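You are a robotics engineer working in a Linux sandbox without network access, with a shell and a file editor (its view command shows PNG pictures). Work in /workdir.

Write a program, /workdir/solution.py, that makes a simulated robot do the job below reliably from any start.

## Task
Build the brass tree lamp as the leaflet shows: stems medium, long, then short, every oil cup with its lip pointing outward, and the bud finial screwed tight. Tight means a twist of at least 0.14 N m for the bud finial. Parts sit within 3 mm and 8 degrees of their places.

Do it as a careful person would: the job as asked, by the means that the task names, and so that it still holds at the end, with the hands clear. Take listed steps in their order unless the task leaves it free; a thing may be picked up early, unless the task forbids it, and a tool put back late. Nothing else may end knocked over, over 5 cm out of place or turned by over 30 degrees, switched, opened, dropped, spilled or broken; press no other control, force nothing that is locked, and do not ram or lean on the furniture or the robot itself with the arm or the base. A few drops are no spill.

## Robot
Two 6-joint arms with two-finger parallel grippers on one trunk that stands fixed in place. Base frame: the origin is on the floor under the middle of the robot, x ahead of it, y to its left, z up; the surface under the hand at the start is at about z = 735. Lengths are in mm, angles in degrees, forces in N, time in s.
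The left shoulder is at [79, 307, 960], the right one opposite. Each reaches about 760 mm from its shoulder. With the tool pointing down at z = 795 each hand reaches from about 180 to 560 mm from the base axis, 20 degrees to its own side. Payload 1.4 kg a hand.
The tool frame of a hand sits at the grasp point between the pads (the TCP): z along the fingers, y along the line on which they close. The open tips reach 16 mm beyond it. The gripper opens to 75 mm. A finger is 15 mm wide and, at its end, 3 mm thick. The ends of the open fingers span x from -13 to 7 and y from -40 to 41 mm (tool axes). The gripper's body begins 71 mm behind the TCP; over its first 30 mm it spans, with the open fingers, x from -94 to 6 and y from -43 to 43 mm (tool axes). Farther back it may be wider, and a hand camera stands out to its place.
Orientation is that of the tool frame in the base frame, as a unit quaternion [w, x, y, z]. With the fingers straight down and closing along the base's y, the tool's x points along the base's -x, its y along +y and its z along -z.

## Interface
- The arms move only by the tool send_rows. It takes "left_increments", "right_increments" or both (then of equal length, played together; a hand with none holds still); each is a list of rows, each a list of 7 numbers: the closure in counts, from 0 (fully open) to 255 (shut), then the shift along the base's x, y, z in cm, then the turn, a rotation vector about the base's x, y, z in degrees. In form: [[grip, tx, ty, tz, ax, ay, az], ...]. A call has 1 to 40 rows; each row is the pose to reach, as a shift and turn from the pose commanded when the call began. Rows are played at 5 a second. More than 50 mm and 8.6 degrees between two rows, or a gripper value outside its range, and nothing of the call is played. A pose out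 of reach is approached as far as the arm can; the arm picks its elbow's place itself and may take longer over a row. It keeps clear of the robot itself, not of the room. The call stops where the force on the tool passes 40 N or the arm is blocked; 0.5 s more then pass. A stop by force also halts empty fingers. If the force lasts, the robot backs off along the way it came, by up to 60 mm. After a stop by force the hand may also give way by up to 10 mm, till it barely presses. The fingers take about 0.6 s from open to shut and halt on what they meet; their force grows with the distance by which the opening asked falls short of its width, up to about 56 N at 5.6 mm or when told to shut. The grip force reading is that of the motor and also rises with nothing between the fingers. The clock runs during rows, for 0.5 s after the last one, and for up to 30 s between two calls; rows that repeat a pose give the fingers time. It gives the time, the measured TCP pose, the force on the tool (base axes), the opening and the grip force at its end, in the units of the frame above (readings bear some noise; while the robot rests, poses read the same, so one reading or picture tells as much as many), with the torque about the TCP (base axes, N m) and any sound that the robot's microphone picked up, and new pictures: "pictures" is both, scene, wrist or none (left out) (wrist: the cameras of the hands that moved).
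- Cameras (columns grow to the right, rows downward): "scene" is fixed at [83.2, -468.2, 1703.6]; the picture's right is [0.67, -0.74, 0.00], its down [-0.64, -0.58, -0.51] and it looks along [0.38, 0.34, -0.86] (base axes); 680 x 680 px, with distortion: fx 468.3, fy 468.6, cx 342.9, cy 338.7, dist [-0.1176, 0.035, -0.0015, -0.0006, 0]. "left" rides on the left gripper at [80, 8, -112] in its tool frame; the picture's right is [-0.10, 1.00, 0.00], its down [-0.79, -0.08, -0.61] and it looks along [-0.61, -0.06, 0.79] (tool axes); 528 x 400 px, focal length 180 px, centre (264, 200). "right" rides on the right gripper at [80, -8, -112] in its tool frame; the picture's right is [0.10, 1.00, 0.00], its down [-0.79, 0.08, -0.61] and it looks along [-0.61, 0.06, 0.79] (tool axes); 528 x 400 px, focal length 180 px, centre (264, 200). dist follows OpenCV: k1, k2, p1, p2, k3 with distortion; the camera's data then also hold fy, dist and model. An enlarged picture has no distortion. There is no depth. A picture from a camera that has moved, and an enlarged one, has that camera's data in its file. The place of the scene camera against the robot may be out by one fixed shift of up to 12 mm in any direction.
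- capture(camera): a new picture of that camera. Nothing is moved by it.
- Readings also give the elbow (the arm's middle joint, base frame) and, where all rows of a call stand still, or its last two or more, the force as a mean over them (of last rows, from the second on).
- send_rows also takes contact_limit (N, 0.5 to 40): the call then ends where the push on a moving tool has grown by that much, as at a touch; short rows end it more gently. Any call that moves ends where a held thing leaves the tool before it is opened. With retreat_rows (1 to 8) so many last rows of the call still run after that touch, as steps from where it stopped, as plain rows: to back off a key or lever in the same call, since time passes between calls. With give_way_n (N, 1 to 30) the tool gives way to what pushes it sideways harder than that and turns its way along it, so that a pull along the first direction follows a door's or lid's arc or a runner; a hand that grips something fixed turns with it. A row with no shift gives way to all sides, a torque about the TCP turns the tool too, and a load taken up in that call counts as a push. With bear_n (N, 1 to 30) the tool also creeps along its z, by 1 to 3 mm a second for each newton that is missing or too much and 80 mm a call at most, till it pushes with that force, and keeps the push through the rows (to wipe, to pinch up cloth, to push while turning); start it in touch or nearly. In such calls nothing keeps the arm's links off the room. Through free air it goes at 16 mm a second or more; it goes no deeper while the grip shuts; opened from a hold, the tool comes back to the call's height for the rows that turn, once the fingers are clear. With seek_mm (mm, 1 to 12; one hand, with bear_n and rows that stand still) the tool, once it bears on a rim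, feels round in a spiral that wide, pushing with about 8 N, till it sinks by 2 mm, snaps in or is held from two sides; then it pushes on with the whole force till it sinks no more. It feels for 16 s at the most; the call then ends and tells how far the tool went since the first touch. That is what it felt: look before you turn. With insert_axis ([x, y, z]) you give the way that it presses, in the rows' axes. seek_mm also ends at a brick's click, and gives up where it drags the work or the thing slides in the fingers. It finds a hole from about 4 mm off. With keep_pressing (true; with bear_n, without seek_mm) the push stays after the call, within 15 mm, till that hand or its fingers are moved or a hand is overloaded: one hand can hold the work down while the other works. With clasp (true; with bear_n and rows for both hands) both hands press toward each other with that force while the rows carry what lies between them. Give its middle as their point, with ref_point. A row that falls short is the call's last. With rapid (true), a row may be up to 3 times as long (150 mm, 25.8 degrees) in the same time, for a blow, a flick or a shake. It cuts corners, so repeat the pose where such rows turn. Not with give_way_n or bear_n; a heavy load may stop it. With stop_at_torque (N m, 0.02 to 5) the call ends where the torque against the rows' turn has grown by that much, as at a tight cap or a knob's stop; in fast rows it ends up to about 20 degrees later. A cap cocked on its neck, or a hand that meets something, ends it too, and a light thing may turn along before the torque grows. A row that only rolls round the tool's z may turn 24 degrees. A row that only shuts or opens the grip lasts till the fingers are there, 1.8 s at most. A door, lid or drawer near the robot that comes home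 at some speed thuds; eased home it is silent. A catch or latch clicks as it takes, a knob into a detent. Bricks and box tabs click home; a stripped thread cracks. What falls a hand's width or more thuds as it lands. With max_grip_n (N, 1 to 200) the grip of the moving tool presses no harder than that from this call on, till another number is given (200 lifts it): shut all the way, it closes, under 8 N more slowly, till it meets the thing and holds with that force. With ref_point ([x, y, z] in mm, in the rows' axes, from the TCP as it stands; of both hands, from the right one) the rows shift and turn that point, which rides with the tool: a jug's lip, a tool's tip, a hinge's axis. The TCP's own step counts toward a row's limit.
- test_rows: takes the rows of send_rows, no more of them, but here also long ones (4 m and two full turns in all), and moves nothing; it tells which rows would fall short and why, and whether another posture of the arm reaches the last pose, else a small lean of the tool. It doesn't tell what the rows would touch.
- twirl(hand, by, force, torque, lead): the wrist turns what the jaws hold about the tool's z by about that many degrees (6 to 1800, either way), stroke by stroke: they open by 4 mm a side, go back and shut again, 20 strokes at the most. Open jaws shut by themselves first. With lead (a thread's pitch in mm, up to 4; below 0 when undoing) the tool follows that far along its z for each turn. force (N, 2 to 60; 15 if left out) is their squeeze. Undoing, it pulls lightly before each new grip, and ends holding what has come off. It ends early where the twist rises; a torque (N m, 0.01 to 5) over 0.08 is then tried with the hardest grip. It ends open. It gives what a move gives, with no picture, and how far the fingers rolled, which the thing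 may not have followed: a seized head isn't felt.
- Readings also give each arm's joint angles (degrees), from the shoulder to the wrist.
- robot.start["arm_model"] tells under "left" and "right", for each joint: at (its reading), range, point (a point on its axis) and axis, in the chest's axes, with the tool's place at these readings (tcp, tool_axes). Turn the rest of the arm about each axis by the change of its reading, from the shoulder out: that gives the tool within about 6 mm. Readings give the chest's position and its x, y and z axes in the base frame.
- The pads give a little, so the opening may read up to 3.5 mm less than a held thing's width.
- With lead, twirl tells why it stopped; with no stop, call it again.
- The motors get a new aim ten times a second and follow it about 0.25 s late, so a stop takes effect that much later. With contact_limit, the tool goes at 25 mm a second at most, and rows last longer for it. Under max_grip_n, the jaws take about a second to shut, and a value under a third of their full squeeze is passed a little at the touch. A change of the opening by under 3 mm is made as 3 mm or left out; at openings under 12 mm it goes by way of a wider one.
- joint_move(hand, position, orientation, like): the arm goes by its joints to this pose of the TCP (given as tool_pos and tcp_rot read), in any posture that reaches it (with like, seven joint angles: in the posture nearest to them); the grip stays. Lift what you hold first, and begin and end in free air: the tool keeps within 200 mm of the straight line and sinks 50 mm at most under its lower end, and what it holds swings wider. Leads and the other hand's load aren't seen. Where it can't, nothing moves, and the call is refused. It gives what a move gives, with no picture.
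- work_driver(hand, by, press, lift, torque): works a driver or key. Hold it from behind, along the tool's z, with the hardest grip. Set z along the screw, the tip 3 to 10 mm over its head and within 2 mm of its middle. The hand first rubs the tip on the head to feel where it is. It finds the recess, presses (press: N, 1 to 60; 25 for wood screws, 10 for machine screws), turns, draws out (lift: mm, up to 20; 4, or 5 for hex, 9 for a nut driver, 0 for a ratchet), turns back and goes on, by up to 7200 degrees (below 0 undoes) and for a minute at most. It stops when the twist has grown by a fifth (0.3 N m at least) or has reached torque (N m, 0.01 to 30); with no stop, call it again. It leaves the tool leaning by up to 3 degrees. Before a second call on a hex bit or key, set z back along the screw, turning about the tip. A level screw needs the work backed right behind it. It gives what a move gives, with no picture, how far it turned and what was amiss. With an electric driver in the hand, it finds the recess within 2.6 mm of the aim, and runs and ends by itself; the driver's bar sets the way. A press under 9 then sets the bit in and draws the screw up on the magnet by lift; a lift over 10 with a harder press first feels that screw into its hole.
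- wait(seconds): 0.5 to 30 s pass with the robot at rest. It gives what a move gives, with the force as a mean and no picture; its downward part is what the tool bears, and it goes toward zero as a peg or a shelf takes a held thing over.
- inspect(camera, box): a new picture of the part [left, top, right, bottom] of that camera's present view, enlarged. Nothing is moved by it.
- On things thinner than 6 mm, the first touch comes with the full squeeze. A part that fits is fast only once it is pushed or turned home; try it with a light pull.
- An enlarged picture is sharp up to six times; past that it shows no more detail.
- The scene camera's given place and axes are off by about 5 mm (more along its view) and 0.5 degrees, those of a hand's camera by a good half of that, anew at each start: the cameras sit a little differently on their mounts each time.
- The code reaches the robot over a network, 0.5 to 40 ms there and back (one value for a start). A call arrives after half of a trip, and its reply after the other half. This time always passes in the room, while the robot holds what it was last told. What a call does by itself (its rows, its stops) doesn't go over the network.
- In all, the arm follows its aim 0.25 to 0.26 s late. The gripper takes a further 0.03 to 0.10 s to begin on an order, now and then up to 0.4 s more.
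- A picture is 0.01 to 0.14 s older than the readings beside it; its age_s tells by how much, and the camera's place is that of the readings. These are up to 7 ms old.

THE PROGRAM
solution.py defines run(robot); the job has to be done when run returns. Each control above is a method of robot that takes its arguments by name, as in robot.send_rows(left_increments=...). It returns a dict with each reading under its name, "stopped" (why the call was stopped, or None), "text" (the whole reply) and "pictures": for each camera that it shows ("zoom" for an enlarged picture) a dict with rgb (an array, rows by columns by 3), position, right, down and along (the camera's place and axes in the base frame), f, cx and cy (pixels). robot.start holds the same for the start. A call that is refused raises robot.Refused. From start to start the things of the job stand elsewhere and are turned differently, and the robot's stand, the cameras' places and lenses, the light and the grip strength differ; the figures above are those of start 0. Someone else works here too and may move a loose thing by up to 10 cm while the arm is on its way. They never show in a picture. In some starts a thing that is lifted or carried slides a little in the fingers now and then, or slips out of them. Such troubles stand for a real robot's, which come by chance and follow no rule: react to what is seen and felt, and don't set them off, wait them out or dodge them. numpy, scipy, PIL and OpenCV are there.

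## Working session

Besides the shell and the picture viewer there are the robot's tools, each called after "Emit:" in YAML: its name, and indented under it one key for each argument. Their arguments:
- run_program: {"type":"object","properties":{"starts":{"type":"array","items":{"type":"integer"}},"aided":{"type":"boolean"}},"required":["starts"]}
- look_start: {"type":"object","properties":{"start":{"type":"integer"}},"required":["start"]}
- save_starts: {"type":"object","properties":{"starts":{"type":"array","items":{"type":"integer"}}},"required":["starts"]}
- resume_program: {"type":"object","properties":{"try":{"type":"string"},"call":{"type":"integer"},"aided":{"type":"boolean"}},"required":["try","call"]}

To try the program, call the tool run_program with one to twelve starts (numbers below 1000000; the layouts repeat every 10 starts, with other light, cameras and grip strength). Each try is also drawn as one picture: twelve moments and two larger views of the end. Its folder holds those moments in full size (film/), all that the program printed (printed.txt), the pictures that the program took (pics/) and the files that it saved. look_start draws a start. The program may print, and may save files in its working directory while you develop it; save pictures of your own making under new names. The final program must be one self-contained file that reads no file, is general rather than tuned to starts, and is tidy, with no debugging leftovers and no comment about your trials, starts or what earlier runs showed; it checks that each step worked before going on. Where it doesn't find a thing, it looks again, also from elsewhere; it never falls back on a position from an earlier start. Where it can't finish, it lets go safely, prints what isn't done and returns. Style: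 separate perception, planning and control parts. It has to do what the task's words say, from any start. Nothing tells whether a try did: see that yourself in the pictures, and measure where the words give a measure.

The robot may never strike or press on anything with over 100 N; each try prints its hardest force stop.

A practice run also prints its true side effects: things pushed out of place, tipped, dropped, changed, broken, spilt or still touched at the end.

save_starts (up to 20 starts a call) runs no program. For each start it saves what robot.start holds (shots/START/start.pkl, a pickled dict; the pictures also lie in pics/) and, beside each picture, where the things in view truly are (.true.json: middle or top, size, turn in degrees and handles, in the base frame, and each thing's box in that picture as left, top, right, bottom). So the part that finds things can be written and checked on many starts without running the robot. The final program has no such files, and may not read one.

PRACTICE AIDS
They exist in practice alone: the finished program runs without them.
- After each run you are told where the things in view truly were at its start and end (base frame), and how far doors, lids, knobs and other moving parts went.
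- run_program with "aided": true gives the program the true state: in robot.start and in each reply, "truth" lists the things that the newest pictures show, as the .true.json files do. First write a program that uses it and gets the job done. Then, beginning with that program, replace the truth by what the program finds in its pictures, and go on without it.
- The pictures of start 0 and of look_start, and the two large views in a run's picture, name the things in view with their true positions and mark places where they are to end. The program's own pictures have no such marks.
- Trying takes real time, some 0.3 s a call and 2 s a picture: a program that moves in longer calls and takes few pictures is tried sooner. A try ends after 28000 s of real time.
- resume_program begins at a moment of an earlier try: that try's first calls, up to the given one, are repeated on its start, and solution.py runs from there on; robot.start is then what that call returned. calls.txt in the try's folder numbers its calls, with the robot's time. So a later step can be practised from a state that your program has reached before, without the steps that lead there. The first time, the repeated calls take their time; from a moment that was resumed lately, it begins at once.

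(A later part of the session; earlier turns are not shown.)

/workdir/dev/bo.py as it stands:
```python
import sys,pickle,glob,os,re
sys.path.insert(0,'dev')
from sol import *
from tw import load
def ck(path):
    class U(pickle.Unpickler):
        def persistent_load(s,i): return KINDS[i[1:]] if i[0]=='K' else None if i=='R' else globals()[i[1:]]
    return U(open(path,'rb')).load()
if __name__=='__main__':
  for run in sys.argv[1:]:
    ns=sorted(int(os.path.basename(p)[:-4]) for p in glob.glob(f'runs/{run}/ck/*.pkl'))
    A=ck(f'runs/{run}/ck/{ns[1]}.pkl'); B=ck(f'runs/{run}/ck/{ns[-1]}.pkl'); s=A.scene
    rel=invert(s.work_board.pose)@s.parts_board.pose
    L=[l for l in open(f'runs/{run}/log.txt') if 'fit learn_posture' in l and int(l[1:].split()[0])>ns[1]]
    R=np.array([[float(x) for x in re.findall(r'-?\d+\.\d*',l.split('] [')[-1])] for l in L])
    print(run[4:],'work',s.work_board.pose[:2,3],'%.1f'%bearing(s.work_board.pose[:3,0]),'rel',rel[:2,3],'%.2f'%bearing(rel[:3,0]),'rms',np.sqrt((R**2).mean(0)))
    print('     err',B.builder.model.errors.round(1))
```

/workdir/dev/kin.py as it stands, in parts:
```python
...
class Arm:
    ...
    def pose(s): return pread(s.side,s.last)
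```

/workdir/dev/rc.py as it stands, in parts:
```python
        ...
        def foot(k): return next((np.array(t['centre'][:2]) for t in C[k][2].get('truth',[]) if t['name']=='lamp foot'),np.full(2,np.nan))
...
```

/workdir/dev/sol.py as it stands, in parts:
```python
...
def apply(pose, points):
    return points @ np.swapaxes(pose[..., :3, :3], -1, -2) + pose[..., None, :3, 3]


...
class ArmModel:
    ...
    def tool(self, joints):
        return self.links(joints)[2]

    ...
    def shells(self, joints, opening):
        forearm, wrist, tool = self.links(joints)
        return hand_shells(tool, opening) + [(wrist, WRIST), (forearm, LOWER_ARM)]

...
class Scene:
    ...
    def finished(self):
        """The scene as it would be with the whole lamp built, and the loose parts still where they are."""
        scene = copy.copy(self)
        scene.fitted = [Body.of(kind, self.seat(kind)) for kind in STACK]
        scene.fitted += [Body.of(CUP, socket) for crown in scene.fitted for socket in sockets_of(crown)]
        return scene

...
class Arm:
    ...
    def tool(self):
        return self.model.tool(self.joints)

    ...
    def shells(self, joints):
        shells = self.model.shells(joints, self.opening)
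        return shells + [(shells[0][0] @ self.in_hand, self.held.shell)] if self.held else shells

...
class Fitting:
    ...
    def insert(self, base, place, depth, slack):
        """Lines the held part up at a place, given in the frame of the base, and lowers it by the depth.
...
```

View /workdir/runs/033_start162/film.png

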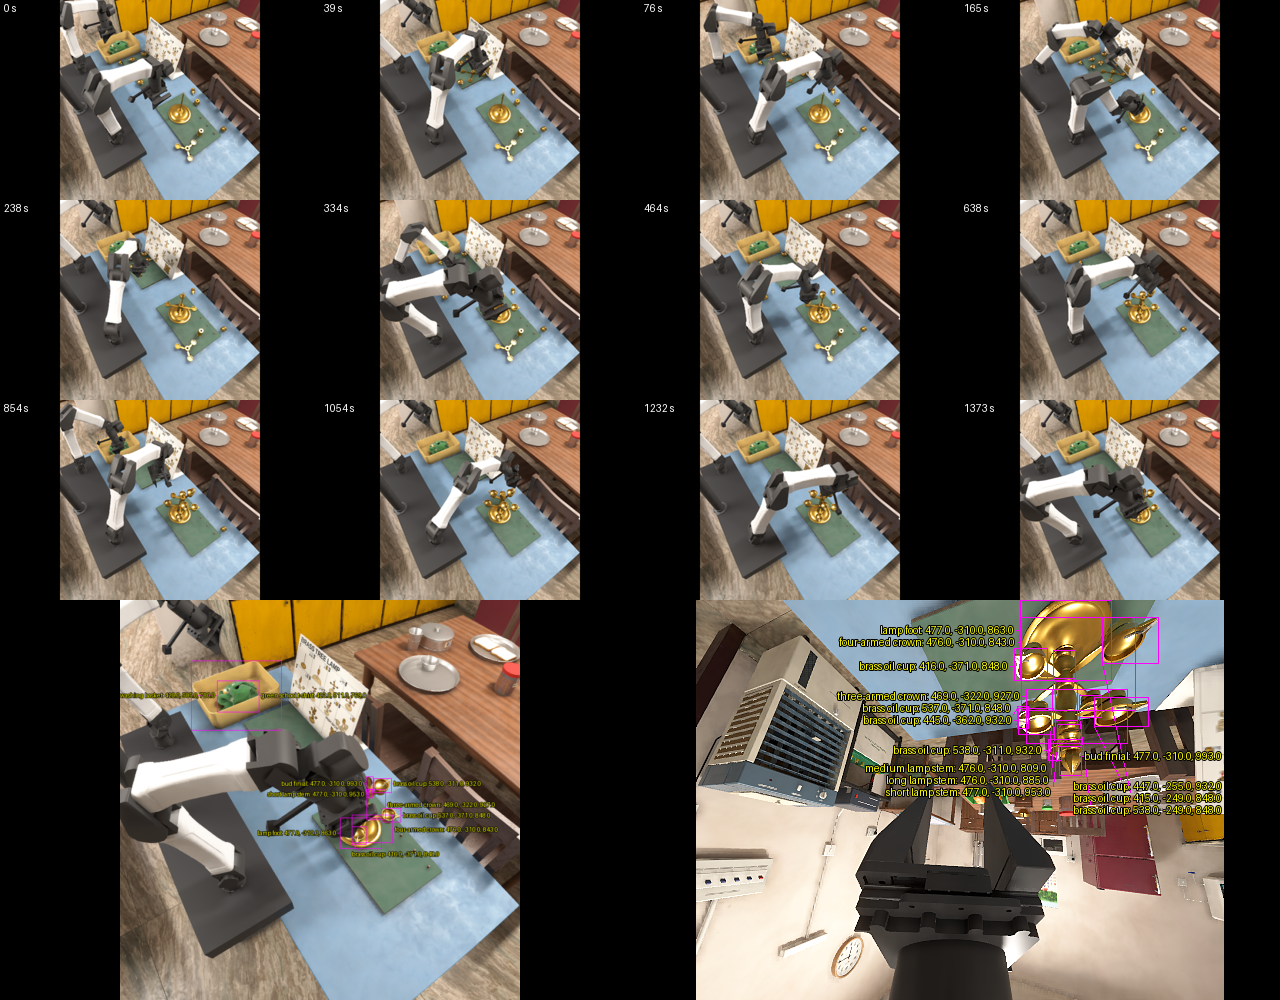

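```bash
cd /workdir; sed -n 1,45p solution.py; grep -n "#" solution.py | grep -v "# ====" | cut -c1-160; grep -n "open(\|import \|truth\|pickle" solution.py | cut -c1-120
```

```text
"""Builds the brass tree lamp.

The arm nearer to the lamp foot (the builder) fits every part. The other arm (the helper)
brings the parts that the builder cannot reach and lends its camera as a side view.
Lengths are in mm, angles in degrees; a pose is a 4 x 4 matrix in the base frame.
"""
import copy
import functools
import heapq
import itertools

import cv2
import numpy as np
from scipy.optimize import least_squares, linear_sum_assignment
from scipy.spatial import ConvexHull
from scipy.spatial.distance import cdist
from scipy.spatial.transform import Rotation

cv2.setNumThreads(1)

# ======================================================================================
# Geometry
# ======================================================================================

UP = np.array([0.0, 0.0, 1.0])


def shift(x, y=None, z=None):
    """Pose of a pure shift, given as one vector or three numbers (arrays give many poses)."""
    vector = np.asarray(x, float) if y is None else np.stack(np.broadcast_arrays(x, y, z), -1)
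    pose = np.tile(np.eye(4), vector.shape[:-1] + (1, 1))
    pose[..., :3, 3] = vector
    return pose


def turn(axis, angle):
    """Pose of a pure turn about "x", "y" or "z" (an array of angles gives many poses)."""
    i, j = {"x": (1, 2), "y": (2, 0), "z": (0, 1)}[axis]
    angle = np.radians(angle)
    pose = np.tile(np.eye(4), np.shape(angle) + (1, 1))
    pose[..., i, i] = pose[..., j, j] = np.cos(angle)
    pose[..., j, i] = np.sin(angle)
    pose[..., i, j] = -np.sin(angle)
    return pose

22:# Geometry
199:# Models of the kit and of the robot
289:TIGHTENING_DRAG = 1.5  # the finial takes the crowns along by about this angle
410:# Perception: fitting outlines of known shapes to pictures
1003:# Planning: the work place, grasps, moves, views and paths
1551:# Control: one arm with its gripper and camera
1555:WRIST_STIFFNESS = 0.14  # N m for each degree by which the hand trails its aim
1730:# The job: looking, handling and building
7:import copy
8:import functools
9:import heapq
10:import itertools
12:import cv2
13:import numpy as np
14:from scipy.optimize import least_squares, linear_sum_assignment
15:from scipy.spatial import ConvexHull
16:from scipy.spatial.distance import cdist
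17:from scipy.spatial.transform import Rotation
348:    """Kinematics of one arm, with the errors that lie between its readings and the truth."""
1710:    def open(self, opening):
2093:            arm.open(move.opening)
2124:        arm.open(opening)
2280:        self.builder.open(self.builder.opening + 16)
2404:        builder.open(SCREW_OPENING)
2567:                arm.open(arm.opening + 16)
```

```bash
cd /workdir && cat > /tmp/q.py <<'E'
import sys,glob,os
sys.path.insert(0,'dev')
from bo import *
np.set_printoptions(precision=0,suppress=True,linewidth=150)
for run in sorted(glob.glob('runs/027_start*'))[:12]:
    if not os.path.isdir(run+'/ck'): continue
    ns=sorted(int(os.path.basename(p)[:-4]) for p in glob.glob(f'{run}/ck/*.pkl'))
    if not ns: continue
    A=ck(f'{run}/ck/{ns[-1]}.pkl'); sc=A.scene.finished(); P=np.vstack([b.points for b in sc.lamp]); out=[]
    for arm,y in ((A.shop.builder,-25.),(A.shop.helper,15.)):
        q=np.array([y,-15,95,65,0,0.]); S=np.vstack([apply(p,s.points) for p,s in arm.model.shells(q,44.)])
        out+=[arm.model.tool(q)[:3,3],round(cdist(S,P).min())]
    print(run,sc.foot.pose[:2,3],*out)
E
python3 /tmp/q.py; tail -n 4 runs/033_start162/calls.txt; cat runs/033_start162/pics/$(ls runs/033_start162/pics | grep json | sort -n | tail -n 1); ls runs/033_start162/film | tail -n 5
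```

```text
907 1368.6 s send_rows
908 1369.5 s send_rows
909 1371.0 s send_rows
910 1373.0 s send_rows
{"position": [339.3, -313.4, 1024.3], "right": [-0.0392, 0.9988, -0.0295], "down": [0.2271, 0.0376, 0.9731], "along": [0.9731, 0.0315, -0.2283], "f": 489.4, "cx": 253.1, "cy": 261.2, "age_s": 0.025}07_638s.png
08_854s.png
09_1054s.png
10_1232s.png
11_1373s.pngTraceback (most recent call last):
  File "/tmp/q.py", line 9, in <module>
    A=ck(f'{run}/ck/{ns[-1]}.pkl'); sc=A.scene.finished(); P=np.vstack([b.points for b in sc.lamp]); out=[]
  File "/workdir/dev/bo.py", line 8, in ck
    return U(open(path,'rb')).load()
           ~~~~~~~~~~~~~~~~~~~~~~~^^
  File "/workdir/dev/bo.py", line 7, in persistent_load
    def persistent_load(s,i): return KINDS[i[1:]] if i[0]=='K' else None if i=='R' else globals()[i[1:]]
                                     ^^^^^
NameError: name 'KINDS' is not defined
```

```bash
cd /workdir && sed -i 's/^from bo import \*/import bo\nfrom bo import *\nbo.KINDS={k.name:k for k in list(KIT)+[FOOT]}/' /tmp/q.py && python3 /tmp/q.py
```

```text
runs/027_start110 [ 474. -263.] [ 308. -425. 1095.] 185 [ 341.  355. 1085.] 532
runs/027_start112 [ 480. -310.] [ 314. -422. 1099.] 175 [ 360.  363. 1090.] 581
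runs/027_start114 [ 472. -265.] [ 315. -423. 1089.] 175 [ 314.  359. 1096.] 545
runs/027_start117 [ 480. -259.] [ 316. -420. 1094.] 184 [ 337.  364. 1093.] 540
runs/027_start118 [ 469. -156.] [ 327. -429. 1099.] 243 [ 289.  361. 1102.] 457
runs/027_start127 [ 477. -262.] [ 314. -421. 1094.] 183 [ 332.  364. 1092.] 542
```

Emit:
run_program:
  starts: [272,370,471,573,674,775,876,977,1078,1179,1282,1387]

```text
start 272: the program ran to its end; ended at 1174 s after 816 calls; force stops 0; side effects: none; picture: runs/034_start272/film.png
truly, at the start (base frame, mm): medium lamp stem middle [627.0, -308.0, 757.0], turned -52.0 degrees; four-armed crown middle [520.0, 90.0, 759.0], turned -90.0 degrees; brass oil cup middle [356.0, 339.0, 747.0], turned 55.0 degrees; brass oil cup middle [445.0, 304.0, 760.0], turned 176.0 degrees; brass oil cup middle [561.0, 310.0, 760.0], turned 110.0 degrees; brass oil cup middle [390.0, 46.0, 760.0], turned -81.0 degrees; long lamp stem middle [493.0, -492.0, 777.0], turned -43.0 degrees; three-armed crown middle [369.0, -536.0, 759.0], turned 159.0 degrees; brass oil cup middle [414.0, 219.0, 760.0], turned -80.0 degrees; brass oil cup middle [486.0, 225.0, 760.0], turned -110.0 degrees; brass oil cup middle [563.0, 222.0, 760.0], turned -30.0 degrees; short lamp stem middle [641.0, -552.0, 751.0], turned -99.0 degrees; bud finial middle [668.0, -220.0, 748.0], turned -67.0 degrees; green school t-shirt middle [423.0, 511.0, 769.0], its own corners (two of the hem, then the upper outer ends) [[436.0, 478.0, 745.0], [440.0, 504.0, 740.0], [508.0, 569.0, 740.0], [321.0, 484.0, 740.0]], the middle of its top edge [405.0, 555.0, 741.0], 22% lying open; washing basket middle [420.0, 505.0, 780.0], turned 0.0 degrees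; lamp foot middle [478.0, -310.0, 863.0], turned -90.0 degrees
truly, at the end (base frame, mm): medium lamp stem middle [477.0, -309.0, 809.0], turned -1.0 degrees; four-armed crown middle [477.0, -309.0, 843.0], turned -179.0 degrees; brass oil cup middle [449.0, -255.0, 932.0], turned 118.0 degrees; brass oil cup middle [537.0, -247.0, 848.0], turned 46.0 degrees; brass oil cup middle [444.0, -362.0, 932.0], turned -122.0 degrees; brass oil cup middle [537.0, -368.0, 848.0], turned -44.0 degrees; long lamp stem middle [477.0, -309.0, 885.0], turned -14.0 degrees; three-armed crown middle [469.0, -321.0, 927.0], turned 148.0 degrees; brass oil cup middle [416.0, -372.0, 848.0], turned -133.0 degrees; brass oil cup middle [538.0, -312.0, 932.0], turned 0.0 degrees; brass oil cup middle [416.0, -250.0, 848.0], turned 136.0 degrees; short lamp stem middle [477.0, -309.0, 953.0], turned -121.0 degrees; bud finial middle [477.0, -309.0, 993.0], turned -22.0 degrees; green school t-shirt middle [423.0, 511.0, 769.0], its own corners (two of the hem, then the upper outer ends) [[436.0, 478.0, 745.0], [440.0, 504.0, 740.0], [508.0, 569.0, 740.0], [321.0, 484.0, 740.0]], the middle of its top edge [405.0, 555.0, 741.0], 22% lying open; washing basket middle [420.0, 505.0, 780.0], turned 0.0 degrees; lamp foot middle [477.0, -309.0, 863.0], turned -90.0 degrees
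Setback in setting a cup on the three-armed crown: the oil cup is not where it was
Setback in setting a cup on the three-armed crown: the oil cup is not where it was
The lamp is built and the finial is tight.

start 370: the program ran to its end; ended at 1247 s after 830 calls; force stops 0; side effects: none; picture: runs/034_start370/film.png
truly, at the start (base frame, mm): medium lamp stem middle [669.0, -376.0, 757.0], turned -153.0 degrees; four-armed crown middle [520.0, 140.0, 759.0], turned -90.0 degrees; brass oil cup middle [391.0, 344.0, 760.0], turned 2.0 degrees; brass oil cup middle [487.0, 366.0, 760.0], turned 100.0 degrees; brass oil cup middle [561.0, 360.0, 760.0], turned 110.0 degrees; brass oil cup middle [390.0, 212.0, 760.0], turned 175.0 degrees; long lamp stem middle [637.0, -515.0, 750.0], turned 88.0 degrees; three-armed crown middle [428.0, -476.0, 759.0], turned -12.0 degrees; brass oil cup middle [360.0, 303.0, 751.0], turned 46.0 degrees; brass oil cup middle [486.0, 275.0, 760.0], turned -110.0 degrees; brass oil cup middle [563.0, 272.0, 760.0], turned -30.0 degrees; short lamp stem middle [551.0, -473.0, 761.0], turned -163.0 degrees; bud finial middle [672.0, -294.0, 748.0], turned -57.0 degrees; green school t-shirt middle [423.0, 561.0, 769.0], its own corners (two of the hem, then the upper outer ends) [[436.0, 528.0, 745.0], [440.0, 554.0, 740.0], [508.0, 619.0, 740.0], [321.0, 534.0, 740.0]], the middle of its top edge [405.0, 605.0, 741.0], 22% lying open; washing basket middle [420.0, 555.0, 780.0], turned 0.0 degrees; lamp foot middle [478.0, -260.0, 863.0], turned -90.0 degrees
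truly, at the end (base frame, mm): medium lamp stem middle [476.0, -260.0, 809.0], turned -164.0 degrees; four-armed crown middle [476.0, -260.0, 843.0], turned -179.0 degrees; brass oil cup middle [538.0, -261.0, 932.0], turned 0.0 degrees; brass oil cup middle [416.0, -321.0, 848.0], turned -134.0 degrees; brass oil cup middle [447.0, -206.0, 932.0], turned 119.0 degrees; brass oil cup middle [536.0, -199.0, 848.0], turned 45.0 degrees; long lamp stem middle [476.0, -260.0, 885.0], turned -91.0 degrees; three-armed crown middle [470.0, -248.0, 927.0], turned 29.0 degrees; brass oil cup middle [444.0, -314.0, 932.0], turned -121.0 degrees; brass oil cup middle [416.0, -200.0, 848.0], turned 135.0 degrees; brass oil cup middle [537.0, -319.0, 848.0], turned -45.0 degrees; short lamp stem middle [476.0, -260.0, 953.0], turned -141.0 degrees; bud finial middle [477.0, -260.0, 993.0], turned -28.0 degrees; green school t-shirt middle [423.0, 561.0, 769.0], its own corners (two of the hem, then the upper outer ends) [[436.0, 528.0, 745.0], [440.0, 554.0, 740.0], [508.0, 619.0, 740.0], [321.0, 534.0, 740.0]], the middle of its top edge [405.0, 605.0, 741.0], 22% lying open; washing basket middle [420.0, 555.0, 780.0], turned 0.0 degrees; lamp parts board middle [488.0, 230.0, 741.0], turned -90.0 degrees
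Setback in fitting the four-armed crown: the bud finial slipped out of the fingers
Setback in setting a cup on the three-armed crown: the fingers met something on the way to the oil cup
Setback in setting a cup on the three-armed crown: the oil cup needs another grasp
Setback in fitting the bud finial: the bud finial slipped out of the fingers
The lamp is built and the finial is tight.

start 471: the program ran to its end; ended at 1353 s after 933 calls; force stops 0; side effects: none; picture: runs/034_start471/film.png
truly, at the start (base frame, mm): medium lamp stem middle [626.0, -260.0, 757.0], turned 176.0 degrees; four-armed crown middle [499.0, 242.0, 759.0], turned -90.0 degrees; brass oil cup middle [396.0, 462.0, 760.0], turned 60.0 degrees; brass oil cup middle [467.0, 468.0, 760.0], turned 100.0 degrees; brass oil cup middle [541.0, 463.0, 760.0], turned 110.0 degrees; brass oil cup middle [378.0, 207.0, 760.0], turned 30.0 degrees; long lamp stem middle [516.0, -315.0, 777.0], turned 2.0 degrees; three-armed crown middle [405.0, -378.0, 759.0], turned -77.0 degrees; brass oil cup middle [381.0, 315.0, 760.0], turned 158.0 degrees; brass oil cup middle [378.0, 381.0, 760.0], turned 0.0 degrees; brass oil cup middle [542.0, 374.0, 760.0], turned -30.0 degrees; short lamp stem middle [558.0, -461.0, 751.0], turned -176.0 degrees; bud finial middle [588.0, -143.0, 760.0], turned -126.0 degrees; lamp foot middle [478.0, -160.0, 863.0], turned -90.0 degrees; lamp work board middle [488.0, -230.0, 747.0], turned -90.0 degrees; washing basket middle [420.0, 655.0, 780.0], turned 0.0 degrees
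truly, at the end (base frame, mm): medium lamp stem middle [477.0, -160.0, 809.0], turned 164.0 degrees; four-armed crown middle [477.0, -159.0, 843.0], turned -178.0 degrees; brass oil cup middle [538.0, -162.0, 932.0], turned -1.0 degrees; brass oil cup middle [444.0, -211.0, 932.0], turned -122.0 degrees; brass oil cup middle [448.0, -105.0, 932.0], turned 118.0 degrees; brass oil cup middle [537.0, -97.0, 848.0], turned 44.0 degrees; long lamp stem middle [477.0, -160.0, 885.0], turned -37.0 degrees; three-armed crown middle [471.0, -148.0, 927.0], turned 28.0 degrees; brass oil cup middle [540.0, -219.0, 848.0], turned -45.0 degrees; brass oil cup middle [415.0, -101.0, 848.0], turned 137.0 degrees; brass oil cup middle [419.0, -223.0, 848.0], turned -133.0 degrees; short lamp stem middle [477.0, -160.0, 953.0], turned 105.0 degrees; bud finial middle [478.0, -160.0, 993.0], turned 137.0 degrees; lamp parts board middle [468.0, 333.0, 741.0], turned -90.0 degrees; leaflet middle [662.0, 307.0, 882.0], turned -90.0 degrees; lamp work board middle [488.0, -230.0, 747.0], turned -90.0 degrees
Setback in setting a cup on the three-armed crown: the oil cup slipped out of the fingers
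Setback in setting a cup on the three-armed crown: the oil cup needs another grasp
Setback in setting a cup on the three-armed crown: the fingers did not close on the oil cup
Setback in setting a cup on the three-armed crown: the oil cup needs another grasp
Setback in setting a cup on the three-armed crown: no way to take the oil cup
Setback in setting a cup on the three-armed crown: the fingers did not close on the oil cup
The lamp is built and the finial is tight.

start 573: the program ran to its end; ended at 1089 s after 707 calls; force stops 0; side effects: none; picture: runs/034_start573/film.png
truly, at the start (base frame, mm): medium lamp stem middle [622.0, -316.0, 757.0], turned 39.0 degrees; four-armed crown middle [520.0, 90.0, 759.0], turned -90.0 degrees; brass oil cup middle [370.0, 315.0, 760.0], turned -172.0 degrees; brass oil cup middle [455.0, 308.0, 760.0], turned 136.0 degrees; brass oil cup middle [561.0, 310.0, 760.0], turned 110.0 degrees; brass oil cup middle [389.0, 61.0, 760.0], turned 163.0 degrees; long lamp stem middle [592.0, -483.0, 777.0], turned 171.0 degrees; three-armed crown middle [461.0, -531.0, 759.0], turned -69.0 degrees; brass oil cup middle [349.0, 203.0, 747.0], turned -76.0 degrees; brass oil cup middle [469.0, 209.0, 760.0], turned 148.0 degrees; brass oil cup middle [563.0, 222.0, 760.0], turned -30.0 degrees; short lamp stem middle [573.0, -540.0, 761.0], turned -90.0 degrees; bud finial middle [573.0, -220.0, 773.0], turned -90.0 degrees; lamp foot middle [478.0, -310.0, 863.0], turned -90.0 degrees; green school t-shirt middle [423.0, 511.0, 769.0], its own corners (two of the hem, then the upper outer ends) [[436.0, 478.0, 745.0], [440.0, 504.0, 740.0], [508.0, 569.0, 740.0], [321.0, 484.0, 740.0]], the middle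 of its top edge [405.0, 555.0, 741.0], 22% lying open; washing basket middle [420.0, 505.0, 780.0], turned 0.0 degrees
truly, at the end (base frame, mm): medium lamp stem middle [478.0, -310.0, 809.0], turned 103.0 degrees; four-armed crown middle [478.0, -310.0, 843.0], turned -179.0 degrees; brass oil cup middle [539.0, -310.0, 932.0], turned -1.0 degrees; brass oil cup middle [537.0, -249.0, 848.0], turned 47.0 degrees; brass oil cup middle [447.0, -364.0, 932.0], turned -120.0 degrees; brass oil cup middle [538.0, -370.0, 848.0], turned -45.0 degrees; long lamp stem middle [478.0, -311.0, 885.0], turned -167.0 degrees; three-armed crown middle [492.0, -310.0, 927.0], turned -90.0 degrees; brass oil cup middle [446.0, -257.0, 932.0], turned 121.0 degrees; brass oil cup middle [418.0, -372.0, 848.0], turned -134.0 degrees; brass oil cup middle [416.0, -251.0, 848.0], turned 136.0 degrees; short lamp stem middle [478.0, -310.0, 953.0], turned -51.0 degrees; bud finial middle [478.0, -310.0, 993.0], turned 21.0 degrees; green school t-shirt middle [423.0, 511.0, 769.0], its own corners (two of the hem, then the upper outer ends) [[436.0, 478.0, 745.0], [440.0, 504.0, 740.0], [508.0, 569.0, 740.0], [321.0, 484.0, 740.0]], the middle of its top edge [405.0, 555.0, 741.0], 22% lying open; washing basket middle [420.0, 505.0, 780.0], turned 0.0 degrees; lamp foot middle [478.0, -310.0, 863.0], turned -90.0 degrees
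Setback in setting a cup on the four-armed crown: the oil cup is not under the hand
The lamp is built and the finial is tight.

start 674: the program ran to its end; ended at 1227 s after 837 calls; force stops 0; side effects: none; picture: runs/034_start674/film.png
truly, at the start (base frame, mm): medium lamp stem middle [637.0, -380.0, 757.0], turned -36.0 degrees; four-armed crown middle [452.0, 62.0, 759.0], turned 97.0 degrees; brass oil cup middle [352.0, 372.0, 747.0], turned -95.0 degrees; brass oil cup middle [487.0, 366.0, 760.0], turned 100.0 degrees; brass oil cup middle [561.0, 360.0, 760.0], turned 110.0 degrees; brass oil cup middle [380.0, 196.0, 760.0], turned 120.0 degrees; long lamp stem middle [560.0, -467.0, 777.0], turned 139.0 degrees; three-armed crown middle [407.0, -448.0, 759.0], turned -179.0 degrees; brass oil cup middle [343.0, 275.0, 747.0], turned 168.0 degrees; brass oil cup middle [486.0, 275.0, 760.0], turned -110.0 degrees; brass oil cup middle [563.0, 272.0, 760.0], turned -30.0 degrees; short lamp stem middle [547.0, -548.0, 751.0], turned 167.0 degrees; bud finial middle [625.0, -298.0, 748.0], turned 122.0 degrees; lamp foot middle [478.0, -260.0, 863.0], turned -90.0 degrees; green school t-shirt middle [423.0, 561.0, 769.0], its own corners (two of the hem, then the upper outer ends) [[436.0, 528.0, 745.0], [440.0, 554.0, 740.0], [508.0, 619.0, 740.0], [321.0, 534.0, 740.0]], the middle of its top edge [405.0, 605.0, 741.0], 22% lying open; washing basket middle [420.0, 555.0, 780.0], turned 0.0 degrees
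truly, at the end (base frame, mm): medium lamp stem middle [477.0, -260.0, 809.0], turned -51.0 degrees; four-armed crown middle [477.0, -260.0, 843.0], turned 92.0 degrees; brass oil cup middle [447.0, -314.0, 932.0], turned -120.0 degrees; brass oil cup middle [447.0, -206.0, 932.0], turned 120.0 degrees; brass oil cup middle [540.0, -259.0, 932.0], turned 0.0 degrees; brass oil cup middle [535.0, -197.0, 848.0], turned 45.0 degrees; long lamp stem middle [477.0, -260.0, 885.0], turned 109.0 degrees; three-armed crown middle [491.0, -260.0, 927.0], turned -90.0 degrees; brass oil cup middle [419.0, -323.0, 848.0], turned -133.0 degrees; brass oil cup middle [415.0, -203.0, 848.0], turned 137.0 degrees; brass oil cup middle [541.0, -318.0, 848.0], turned -44.0 degrees; short lamp stem middle [477.0, -260.0, 953.0], turned 162.0 degrees; bud finial middle [478.0, -260.0, 993.0], turned -31.0 degrees; green school t-shirt middle [423.0, 561.0, 769.0], its own corners (two of the hem, then the upper outer ends) [[436.0, 528.0, 745.0], [440.0, 554.0, 740.0], [508.0, 619.0, 740.0], [321.0, 534.0, 740.0]], the middle of its top edge [405.0, 605.0, 741.0], 22% lying open; washing basket middle [420.0, 555.0, 780.0], turned 0.0 degrees; lamp foot middle [478.0, -260.0, 863.0], turned -90.0 degrees
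Setback in setting a cup on the four-armed crown: the oil cup needs another grasp
Setback in setting a cup on the four-armed crown: the oil cup slipped out of the fingers
Setback in setting a cup on the three-armed crown: the fingers did not close on the oil cup
The lamp is built and the finial is tight.

start 775: the program ran to its end; ended at 1227 s after 839 calls; force stops 0; side effects: none; picture: runs/034_start775/film.png
truly, at the start (base frame, mm): medium lamp stem middle [624.0, -253.0, 757.0], turned 11.0 degrees; four-armed crown middle [520.0, 190.0, 759.0], turned -90.0 degrees; brass oil cup middle [416.0, 410.0, 760.0], turned 60.0 degrees; brass oil cup middle [487.0, 416.0, 760.0], turned 100.0 degrees; brass oil cup middle [561.0, 410.0, 760.0], turned 110.0 degrees; brass oil cup middle [385.0, 154.0, 760.0], turned 43.0 degrees; long lamp stem middle [343.0, -342.0, 750.0], turned -89.0 degrees; three-armed crown middle [482.0, -438.0, 759.0], turned 121.0 degrees; brass oil cup middle [352.0, 319.0, 747.0], turned -95.0 degrees; brass oil cup middle [459.0, 307.0, 760.0], turned 160.0 degrees; brass oil cup middle [563.0, 322.0, 760.0], turned -30.0 degrees; short lamp stem middle [640.0, -457.0, 751.0], turned -78.0 degrees; bud finial middle [586.0, -154.0, 760.0], turned 170.0 degrees; lamp foot middle [478.0, -210.0, 863.0], turned -90.0 degrees; lamp work board middle [488.0, -280.0, 747.0], turned -90.0 degrees; lamp parts board middle [488.0, 280.0, 741.0], turned -90.0 degrees
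truly, at the end (base frame, mm): medium lamp stem middle [478.0, -210.0, 809.0], turned 0.0 degrees; four-armed crown middle [478.0, -211.0, 843.0], turned -90.0 degrees; brass oil cup middle [417.0, -272.0, 848.0], turned -135.0 degrees; brass oil cup middle [446.0, -157.0, 932.0], turned 120.0 degrees; brass oil cup middle [540.0, -209.0, 932.0], turned 0.0 degrees; brass oil cup middle [539.0, -150.0, 848.0], turned 45.0 degrees; long lamp stem middle [477.0, -211.0, 885.0], turned -94.0 degrees; three-armed crown middle [471.0, -223.0, 927.0], turned 151.0 degrees; brass oil cup middle [448.0, -265.0, 932.0], turned -118.0 degrees; brass oil cup middle [417.0, -151.0, 848.0], turned 135.0 degrees; brass oil cup middle [539.0, -271.0, 848.0], turned -47.0 degrees; short lamp stem middle [478.0, -211.0, 953.0], turned 167.0 degrees; bud finial middle [478.0, -210.0, 993.0], turned -35.0 degrees; lamp parts board middle [488.0, 280.0, 741.0], turned -90.0 degrees; green school t-shirt middle [423.0, 611.0, 769.0], its own corners (two of the hem, then the upper outer ends) [[436.0, 578.0, 745.0], [440.0, 604.0, 740.0], [508.0, 669.0, 740.0], [321.0, 584.0, 740.0]], the middle of its top edge [405.0, 655.0, 741.0], 22% lying open; washing basket middle [420.0, 605.0, 780.0], turned 0.0 degrees
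Setback in fitting the four-armed crown: the four-armed crown needs another grasp
Setback in setting a cup on the four-armed crown: the oil cup slipped out of the fingers
Setback in setting a cup on the four-armed crown: the oil cup is not under the hand
Setback in setting a cup on the four-armed crown: the oil cup slipped out of the fingers
Setback in setting a cup on the three-armed crown: the oil cup needs another grasp
The lamp is built and the finial is tight.

start 876: the program ran to its end; ended at 1123 s after 760 calls; force stops 0; side effects: none; picture: runs/034_start876/film.png
truly, at the start (base frame, mm): medium lamp stem middle [646.0, -322.0, 757.0], turned -5.0 degrees; four-armed crown middle [520.0, 140.0, 759.0], turned -90.0 degrees; brass oil cup middle [406.0, 339.0, 760.0], turned 150.0 degrees; brass oil cup middle [487.0, 366.0, 760.0], turned 100.0 degrees; brass oil cup middle [561.0, 360.0, 760.0], turned 110.0 degrees; brass oil cup middle [393.0, 112.0, 760.0], turned -15.0 degrees; long lamp stem middle [573.0, -425.0, 777.0], turned -90.0 degrees; three-armed crown middle [448.0, -499.0, 759.0], turned -128.0 degrees; brass oil cup middle [400.0, 224.0, 760.0], turned 45.0 degrees; brass oil cup middle [486.0, 275.0, 760.0], turned -110.0 degrees; brass oil cup middle [563.0, 272.0, 760.0], turned -30.0 degrees; short lamp stem middle [573.0, -490.0, 761.0], turned -90.0 degrees; bud finial middle [669.0, -210.0, 748.0], turned -31.0 degrees; lamp foot middle [478.0, -260.0, 863.0], turned -90.0 degrees; lamp work board middle [488.0, -330.0, 747.0], turned -90.0 degrees; lamp parts board middle [488.0, 230.0, 741.0], turned -90.0 degrees
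truly, at the end (base frame, mm): medium lamp stem middle [476.0, -260.0, 809.0], turned -29.0 degrees; four-armed crown middle [476.0, -260.0, 843.0], turned -179.0 degrees; brass oil cup middle [415.0, -200.0, 848.0], turned 135.0 degrees; brass oil cup middle [537.0, -260.0, 932.0], turned -1.0 degrees; brass oil cup middle [443.0, -313.0, 932.0], turned -120.0 degrees; brass oil cup middle [536.0, -197.0, 848.0], turned 46.0 degrees; long lamp stem middle [476.0, -260.0, 885.0], turned -58.0 degrees; three-armed crown middle [490.0, -260.0, 927.0], turned -91.0 degrees; brass oil cup middle [446.0, -205.0, 932.0], turned 119.0 degrees; brass oil cup middle [416.0, -321.0, 848.0], turned -134.0 degrees; brass oil cup middle [538.0, -320.0, 848.0], turned -45.0 degrees; short lamp stem middle [476.0, -260.0, 953.0], turned -20.0 degrees; bud finial middle [476.0, -260.0, 993.0], turned -78.0 degrees; green school t-shirt middle [423.0, 561.0, 769.0], its own corners (two of the hem, then the upper outer ends) [[436.0, 528.0, 745.0], [440.0, 554.0, 740.0], [508.0, 619.0, 740.0], [321.0, 534.0, 740.0]], the middle of its top edge [405.0, 605.0, 741.0], 22% lying open; washing basket middle [420.0, 555.0, 780.0], turned 0.0 degrees; lamp foot middle [477.0, -260.0, 863.0], turned -90.0 degrees
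The lamp is built and the finial is tight.

start 977: the program ran to its end; ended at 1236 s after 825 calls; force stops 0; side effects: none; picture: runs/034_start977/film.png
truly, at the start (base frame, mm): medium lamp stem middle [642.0, -250.0, 753.0], turned -125.0 degrees; four-armed crown middle [520.0, 140.0, 759.0], turned -90.0 degrees; brass oil cup middle [416.0, 360.0, 760.0], turned 60.0 degrees; brass oil cup middle [487.0, 366.0, 760.0], turned 100.0 degrees; brass oil cup middle [561.0, 360.0, 760.0], turned 110.0 degrees; brass oil cup middle [398.0, 84.0, 760.0], turned -155.0 degrees; long lamp stem middle [573.0, -425.0, 777.0], turned -90.0 degrees; three-armed crown middle [442.0, -451.0, 759.0], turned -23.0 degrees; brass oil cup middle [349.0, 273.0, 747.0], turned -128.0 degrees; brass oil cup middle [486.0, 275.0, 760.0], turned -110.0 degrees; brass oil cup middle [563.0, 259.0, 760.0], turned -180.0 degrees; short lamp stem middle [342.0, -344.0, 751.0], turned 97.0 degrees; bud finial middle [616.0, -358.0, 752.0], turned 2.0 degrees; lamp foot middle [478.0, -260.0, 863.0], turned -90.0 degrees; green school t-shirt middle [423.0, 561.0, 769.0], its own corners (two of the hem, then the upper outer ends) [[436.0, 528.0, 745.0], [440.0, 554.0, 740.0], [508.0, 619.0, 740.0], [321.0, 534.0, 740.0]], the middle of its top edge [405.0, 605.0, 741.0], 22% lying open; washing basket middle [420.0, 555.0, 780.0], turned 0.0 degrees
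truly, at the end (base frame, mm): medium lamp stem middle [478.0, -260.0, 809.0], turned -165.0 degrees; four-armed crown middle [479.0, -260.0, 843.0], turned 180.0 degrees; brass oil cup middle [540.0, -265.0, 932.0], turned -4.0 degrees; brass oil cup middle [417.0, -321.0, 848.0], turned -135.0 degrees; brass oil cup middle [451.0, -205.0, 932.0], turned 115.0 degrees; brass oil cup middle [540.0, -322.0, 848.0], turned -45.0 degrees; long lamp stem middle [479.0, -260.0, 885.0], turned -65.0 degrees; three-armed crown middle [472.0, -248.0, 927.0], turned 25.0 degrees; brass oil cup middle [443.0, -310.0, 932.0], turned -120.0 degrees; brass oil cup middle [418.0, -199.0, 848.0], turned 135.0 degrees; brass oil cup middle [540.0, -199.0, 848.0], turned 45.0 degrees; short lamp stem middle [478.0, -260.0, 953.0], turned 13.0 degrees; bud finial middle [479.0, -260.0, 993.0], turned -24.0 degrees; green school t-shirt middle [423.0, 561.0, 769.0], its own corners (two of the hem, then the upper outer ends) [[436.0, 528.0, 745.0], [440.0, 554.0, 740.0], [508.0, 619.0, 740.0], [321.0, 534.0, 740.0]], the middle of its top edge [405.0, 605.0, 741.0], 22% lying open; washing basket middle [420.0, 555.0, 780.0], turned 0.0 degrees; lamp foot middle [479.0, -260.0, 863.0], turned -90.0 degrees
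Setback in fitting the four-armed crown: the bud finial needs another grasp
Setback in setting a cup on the four-armed crown: the oil cup is not under the hand
Setback in setting a cup on the three-armed crown: the oil cup is not where it was
The lamp is built and the finial is tight.

start 1078: the program ran to its end; ended at 1138 s after 766 calls; force stops 0; side effects: none; picture: runs/034_start1078/film.png
truly, at the start (base frame, mm): medium lamp stem middle [646.0, -233.0, 753.0], turned 91.0 degrees; four-armed crown middle [516.0, 241.0, 759.0], turned -87.0 degrees; brass oil cup middle [401.0, 456.0, 760.0], turned 63.0 degrees; brass oil cup middle [472.0, 465.0, 760.0], turned 103.0 degrees; brass oil cup middle [546.0, 463.0, 760.0], turned 113.0 degrees; brass oil cup middle [380.0, 192.0, 760.0], turned 157.0 degrees; long lamp stem middle [482.0, -424.0, 777.0], turned 86.0 degrees; three-armed crown middle [451.0, -323.0, 759.0], turned -180.0 degrees; brass oil cup middle [380.0, 330.0, 760.0], turned 51.0 degrees; brass oil cup middle [475.0, 374.0, 760.0], turned -107.0 degrees; brass oil cup middle [552.0, 375.0, 760.0], turned -27.0 degrees; short lamp stem middle [573.0, -390.0, 761.0], turned -90.0 degrees; bud finial middle [654.0, -175.0, 748.0], turned -111.0 degrees; lamp foot middle [478.0, -160.0, 863.0], turned -90.0 degrees; lamp work board middle [488.0, -230.0, 747.0], turned -90.0 degrees; washing basket middle [420.0, 655.0, 780.0], turned 0.0 degrees
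truly, at the end (base frame, mm): medium lamp stem middle [477.0, -160.0, 809.0], turned -2.0 degrees; four-armed crown middle [477.0, -160.0, 843.0], turned -178.0 degrees; brass oil cup middle [538.0, -162.0, 932.0], turned 0.0 degrees; brass oil cup middle [447.0, -105.0, 932.0], turned 119.0 degrees; brass oil cup middle [444.0, -213.0, 932.0], turned -121.0 degrees; brass oil cup middle [535.0, -98.0, 848.0], turned 46.0 degrees; long lamp stem middle [477.0, -160.0, 885.0], turned 122.0 degrees; three-armed crown middle [470.0, -172.0, 927.0], turned 149.0 degrees; brass oil cup middle [540.0, -219.0, 848.0], turned -46.0 degrees; brass oil cup middle [417.0, -223.0, 848.0], turned -133.0 degrees; brass oil cup middle [415.0, -101.0, 848.0], turned 137.0 degrees; short lamp stem middle [477.0, -160.0, 953.0], turned -21.0 degrees; bud finial middle [478.0, -160.0, 993.0], turned 57.0 degrees; lamp parts board middle [480.0, 329.0, 741.0], turned -87.0 degrees; leaflet middle [668.0, 320.0, 882.0], turned -90.0 degrees; lamp work board middle [488.0, -230.0, 747.0], turned -90.0 degrees
Setback in fitting the four-armed crown: the four-armed crown needs another grasp
The lamp is built and the finial is tight.

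start 1179: the program ran to its end; ended at 1213 s after 793 calls; force stops 0; side effects: none; picture: runs/034_start1179/film.png
truly, at the start (base frame, mm): medium lamp stem middle [592.0, -255.0, 769.0], turned 125.0 degrees; four-armed crown middle [520.0, 140.0, 759.0], turned -90.0 degrees; brass oil cup middle [416.0, 360.0, 760.0], turned 60.0 degrees; brass oil cup middle [487.0, 366.0, 760.0], turned 100.0 degrees; brass oil cup middle [561.0, 360.0, 760.0], turned 110.0 degrees; brass oil cup middle [391.0, 161.0, 760.0], turned -54.0 degrees; three-armed crown middle [413.0, -466.0, 759.0], turned 105.0 degrees; brass oil cup middle [351.0, 256.0, 747.0], turned -110.0 degrees; brass oil cup middle [486.0, 275.0, 760.0], turned -110.0 degrees; brass oil cup middle [563.0, 272.0, 760.0], turned -30.0 degrees; short lamp stem middle [594.0, -514.0, 761.0], turned -29.0 degrees; bud finial middle [655.0, -313.0, 748.0], turned 156.0 degrees; lamp foot middle [478.0, -260.0, 863.0], turned -90.0 degrees; green school t-shirt middle [423.0, 561.0, 769.0], its own corners (two of the hem, then the upper outer ends) [[436.0, 528.0, 745.0], [440.0, 554.0, 740.0], [508.0, 619.0, 740.0], [321.0, 534.0, 740.0]], the middle of its top edge [405.0, 605.0, 741.0], 22% lying open; washing basket middle [420.0, 555.0, 780.0], turned 0.0 degrees; lamp work board middle [488.0, -330.0, 747.0], turned -90.0 degrees
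truly, at the end (base frame, mm): medium lamp stem middle [478.0, -260.0, 809.0], turned -179.0 degrees; four-armed crown middle [478.0, -261.0, 843.0], turned -179.0 degrees; brass oil cup middle [417.0, -202.0, 848.0], turned 136.0 degrees; brass oil cup middle [419.0, -323.0, 848.0], turned -134.0 degrees; brass oil cup middle [539.0, -260.0, 932.0], turned 0.0 degrees; brass oil cup middle [447.0, -206.0, 932.0], turned 120.0 degrees; long lamp stem middle [478.0, -261.0, 885.0], turned 2.0 degrees; three-armed crown middle [471.0, -273.0, 927.0], turned 150.0 degrees; brass oil cup middle [446.0, -314.0, 932.0], turned -120.0 degrees; brass oil cup middle [540.0, -320.0, 848.0], turned -45.0 degrees; brass oil cup middle [537.0, -200.0, 848.0], turned 46.0 degrees; short lamp stem middle [478.0, -261.0, 953.0], turned 6.0 degrees; bud finial middle [478.0, -261.0, 993.0], turned -11.0 degrees; green school t-shirt middle [423.0, 561.0, 769.0], its own corners (two of the hem, then the upper outer ends) [[436.0, 528.0, 745.0], [440.0, 554.0, 740.0], [508.0, 619.0, 740.0], [321.0, 534.0, 740.0]], the middle of its top edge [405.0, 605.0, 741.0], 22% lying open; washing basket middle [420.0, 555.0, 780.0], turned 0.0 degrees; lamp foot middle [478.0, -261.0, 863.0], turned -90.0 degrees
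Setback in setting a cup on the four-armed crown: the oil cup slipped out of the fingers
The lamp is built and the finial is tight.

start 1282: the program ran to its end; ended at 1211 s after 830 calls; force stops 0; side effects: none; picture: runs/034_start1282/film.png
truly, at the start (base frame, mm): medium lamp stem middle [627.0, -308.0, 757.0], turned -52.0 degrees; four-armed crown middle [520.0, 90.0, 759.0], turned -90.0 degrees; brass oil cup middle [356.0, 339.0, 747.0], turned 55.0 degrees; brass oil cup middle [445.0, 304.0, 760.0], turned 176.0 degrees; brass oil cup middle [561.0, 310.0, 760.0], turned 110.0 degrees; brass oil cup middle [390.0, 46.0, 760.0], turned -81.0 degrees; long lamp stem middle [493.0, -492.0, 777.0], turned -43.0 degrees; three-armed crown middle [369.0, -536.0, 759.0], turned 159.0 degrees; brass oil cup middle [414.0, 219.0, 760.0], turned -80.0 degrees; brass oil cup middle [486.0, 225.0, 760.0], turned -110.0 degrees; brass oil cup middle [563.0, 222.0, 760.0], turned -30.0 degrees; short lamp stem middle [641.0, -552.0, 751.0], turned -99.0 degrees; bud finial middle [668.0, -220.0, 748.0], turned -67.0 degrees; green school t-shirt middle [423.0, 511.0, 769.0], its own corners (two of the hem, then the upper outer ends) [[436.0, 478.0, 745.0], [440.0, 504.0, 740.0], [508.0, 569.0, 740.0], [321.0, 484.0, 740.0]], the middle of its top edge [405.0, 555.0, 741.0], 22% lying open; washing basket middle [420.0, 505.0, 780.0], turned 0.0 degrees; lamp foot middle [478.0, -310.0, 863.0], turned -90.0 degrees
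truly, at the end (base frame, mm): medium lamp stem middle [477.0, -311.0, 809.0], turned -7.0 degrees; four-armed crown middle [477.0, -311.0, 843.0], turned -180.0 degrees; brass oil cup middle [448.0, -255.0, 932.0], turned 118.0 degrees; brass oil cup middle [538.0, -251.0, 848.0], turned 45.0 degrees; brass oil cup middle [444.0, -363.0, 932.0], turned -122.0 degrees; brass oil cup middle [537.0, -372.0, 848.0], turned -45.0 degrees; long lamp stem middle [477.0, -311.0, 885.0], turned -93.0 degrees; three-armed crown middle [470.0, -323.0, 927.0], turned 148.0 degrees; brass oil cup middle [417.0, -372.0, 848.0], turned -135.0 degrees; brass oil cup middle [538.0, -312.0, 932.0], turned -2.0 degrees; brass oil cup middle [417.0, -251.0, 848.0], turned 135.0 degrees; short lamp stem middle [477.0, -311.0, 953.0], turned -133.0 degrees; bud finial middle [478.0, -311.0, 993.0], turned -62.0 degrees; green school t-shirt middle [423.0, 511.0, 769.0], its own corners (two of the hem, then the upper outer ends) [[436.0, 478.0, 745.0], [440.0, 504.0, 740.0], [508.0, 569.0, 740.0], [321.0, 484.0, 740.0]], the middle of its top edge [405.0, 555.0, 741.0], 22% lying open; washing basket middle [420.0, 505.0, 780.0], turned 0.0 degrees; lamp foot middle [478.0, -311.0, 863.0], turned -90.0 degrees
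Setback in fitting the four-armed crown: the four-armed crown and its place are not to be seen
Setback in setting a cup on the three-armed crown: the oil cup is not under the hand
The lamp is built and the finial is tight.

start 1387: the program ran to its end; ended at 1153 s after 775 calls; force stops 0; side effects: none; picture: runs/034_start1387/film.png
truly, at the start (base frame, mm): medium lamp stem middle [642.0, -250.0, 753.0], turned -125.0 degrees; four-armed crown middle [520.0, 140.0, 759.0], turned -90.0 degrees; brass oil cup middle [416.0, 360.0, 760.0], turned 60.0 degrees; brass oil cup middle [487.0, 366.0, 760.0], turned 100.0 degrees; brass oil cup middle [561.0, 360.0, 760.0], turned 110.0 degrees; brass oil cup middle [398.0, 84.0, 760.0], turned -155.0 degrees; long lamp stem middle [573.0, -425.0, 777.0], turned -90.0 degrees; three-armed crown middle [442.0, -451.0, 759.0], turned -23.0 degrees; brass oil cup middle [349.0, 273.0, 747.0], turned -128.0 degrees; brass oil cup middle [486.0, 275.0, 760.0], turned -110.0 degrees; brass oil cup middle [563.0, 259.0, 760.0], turned -180.0 degrees; short lamp stem middle [342.0, -344.0, 751.0], turned 97.0 degrees; bud finial middle [616.0, -358.0, 752.0], turned 2.0 degrees; green school t-shirt middle [423.0, 561.0, 769.0], its own corners (two of the hem, then the upper outer ends) [[436.0, 528.0, 745.0], [440.0, 554.0, 740.0], [508.0, 619.0, 740.0], [321.0, 534.0, 740.0]], the middle of its top edge [405.0, 605.0, 741.0], 22% lying open; washing basket middle [420.0, 555.0, 780.0], turned 0.0 degrees; lamp foot middle [478.0, -260.0, 863.0], turned -90.0 degrees
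truly, at the end (base frame, mm): medium lamp stem middle [476.0, -260.0, 809.0], turned -156.0 degrees; four-armed crown middle [476.0, -260.0, 843.0], turned -180.0 degrees; brass oil cup middle [537.0, -259.0, 932.0], turned 0.0 degrees; brass oil cup middle [417.0, -321.0, 848.0], turned -135.0 degrees; brass oil cup middle [446.0, -314.0, 932.0], turned -119.0 degrees; brass oil cup middle [537.0, -320.0, 848.0], turned -47.0 degrees; long lamp stem middle [476.0, -260.0, 885.0], turned -73.0 degrees; three-armed crown middle [469.0, -248.0, 927.0], turned 30.0 degrees; brass oil cup middle [445.0, -206.0, 932.0], turned 119.0 degrees; brass oil cup middle [416.0, -200.0, 848.0], turned 135.0 degrees; brass oil cup middle [536.0, -200.0, 848.0], turned 45.0 degrees; short lamp stem middle [477.0, -260.0, 953.0], turned -14.0 degrees; bud finial middle [477.0, -260.0, 993.0], turned -16.0 degrees; green school t-shirt middle [423.0, 561.0, 769.0], its own corners (two of the hem, then the upper outer ends) [[436.0, 528.0, 745.0], [440.0, 554.0, 740.0], [508.0, 619.0, 740.0], [321.0, 534.0, 740.0]], the middle of its top edge [405.0, 605.0, 741.0], 22% lying open; washing basket middle [420.0, 555.0, 780.0], turned 0.0 degrees; lamp foot middle [477.0, -260.0, 863.0], turned -90.0 degrees
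Setback in fitting the four-armed crown: the bud finial needs another grasp
The lamp is built and the finial is tight.
```

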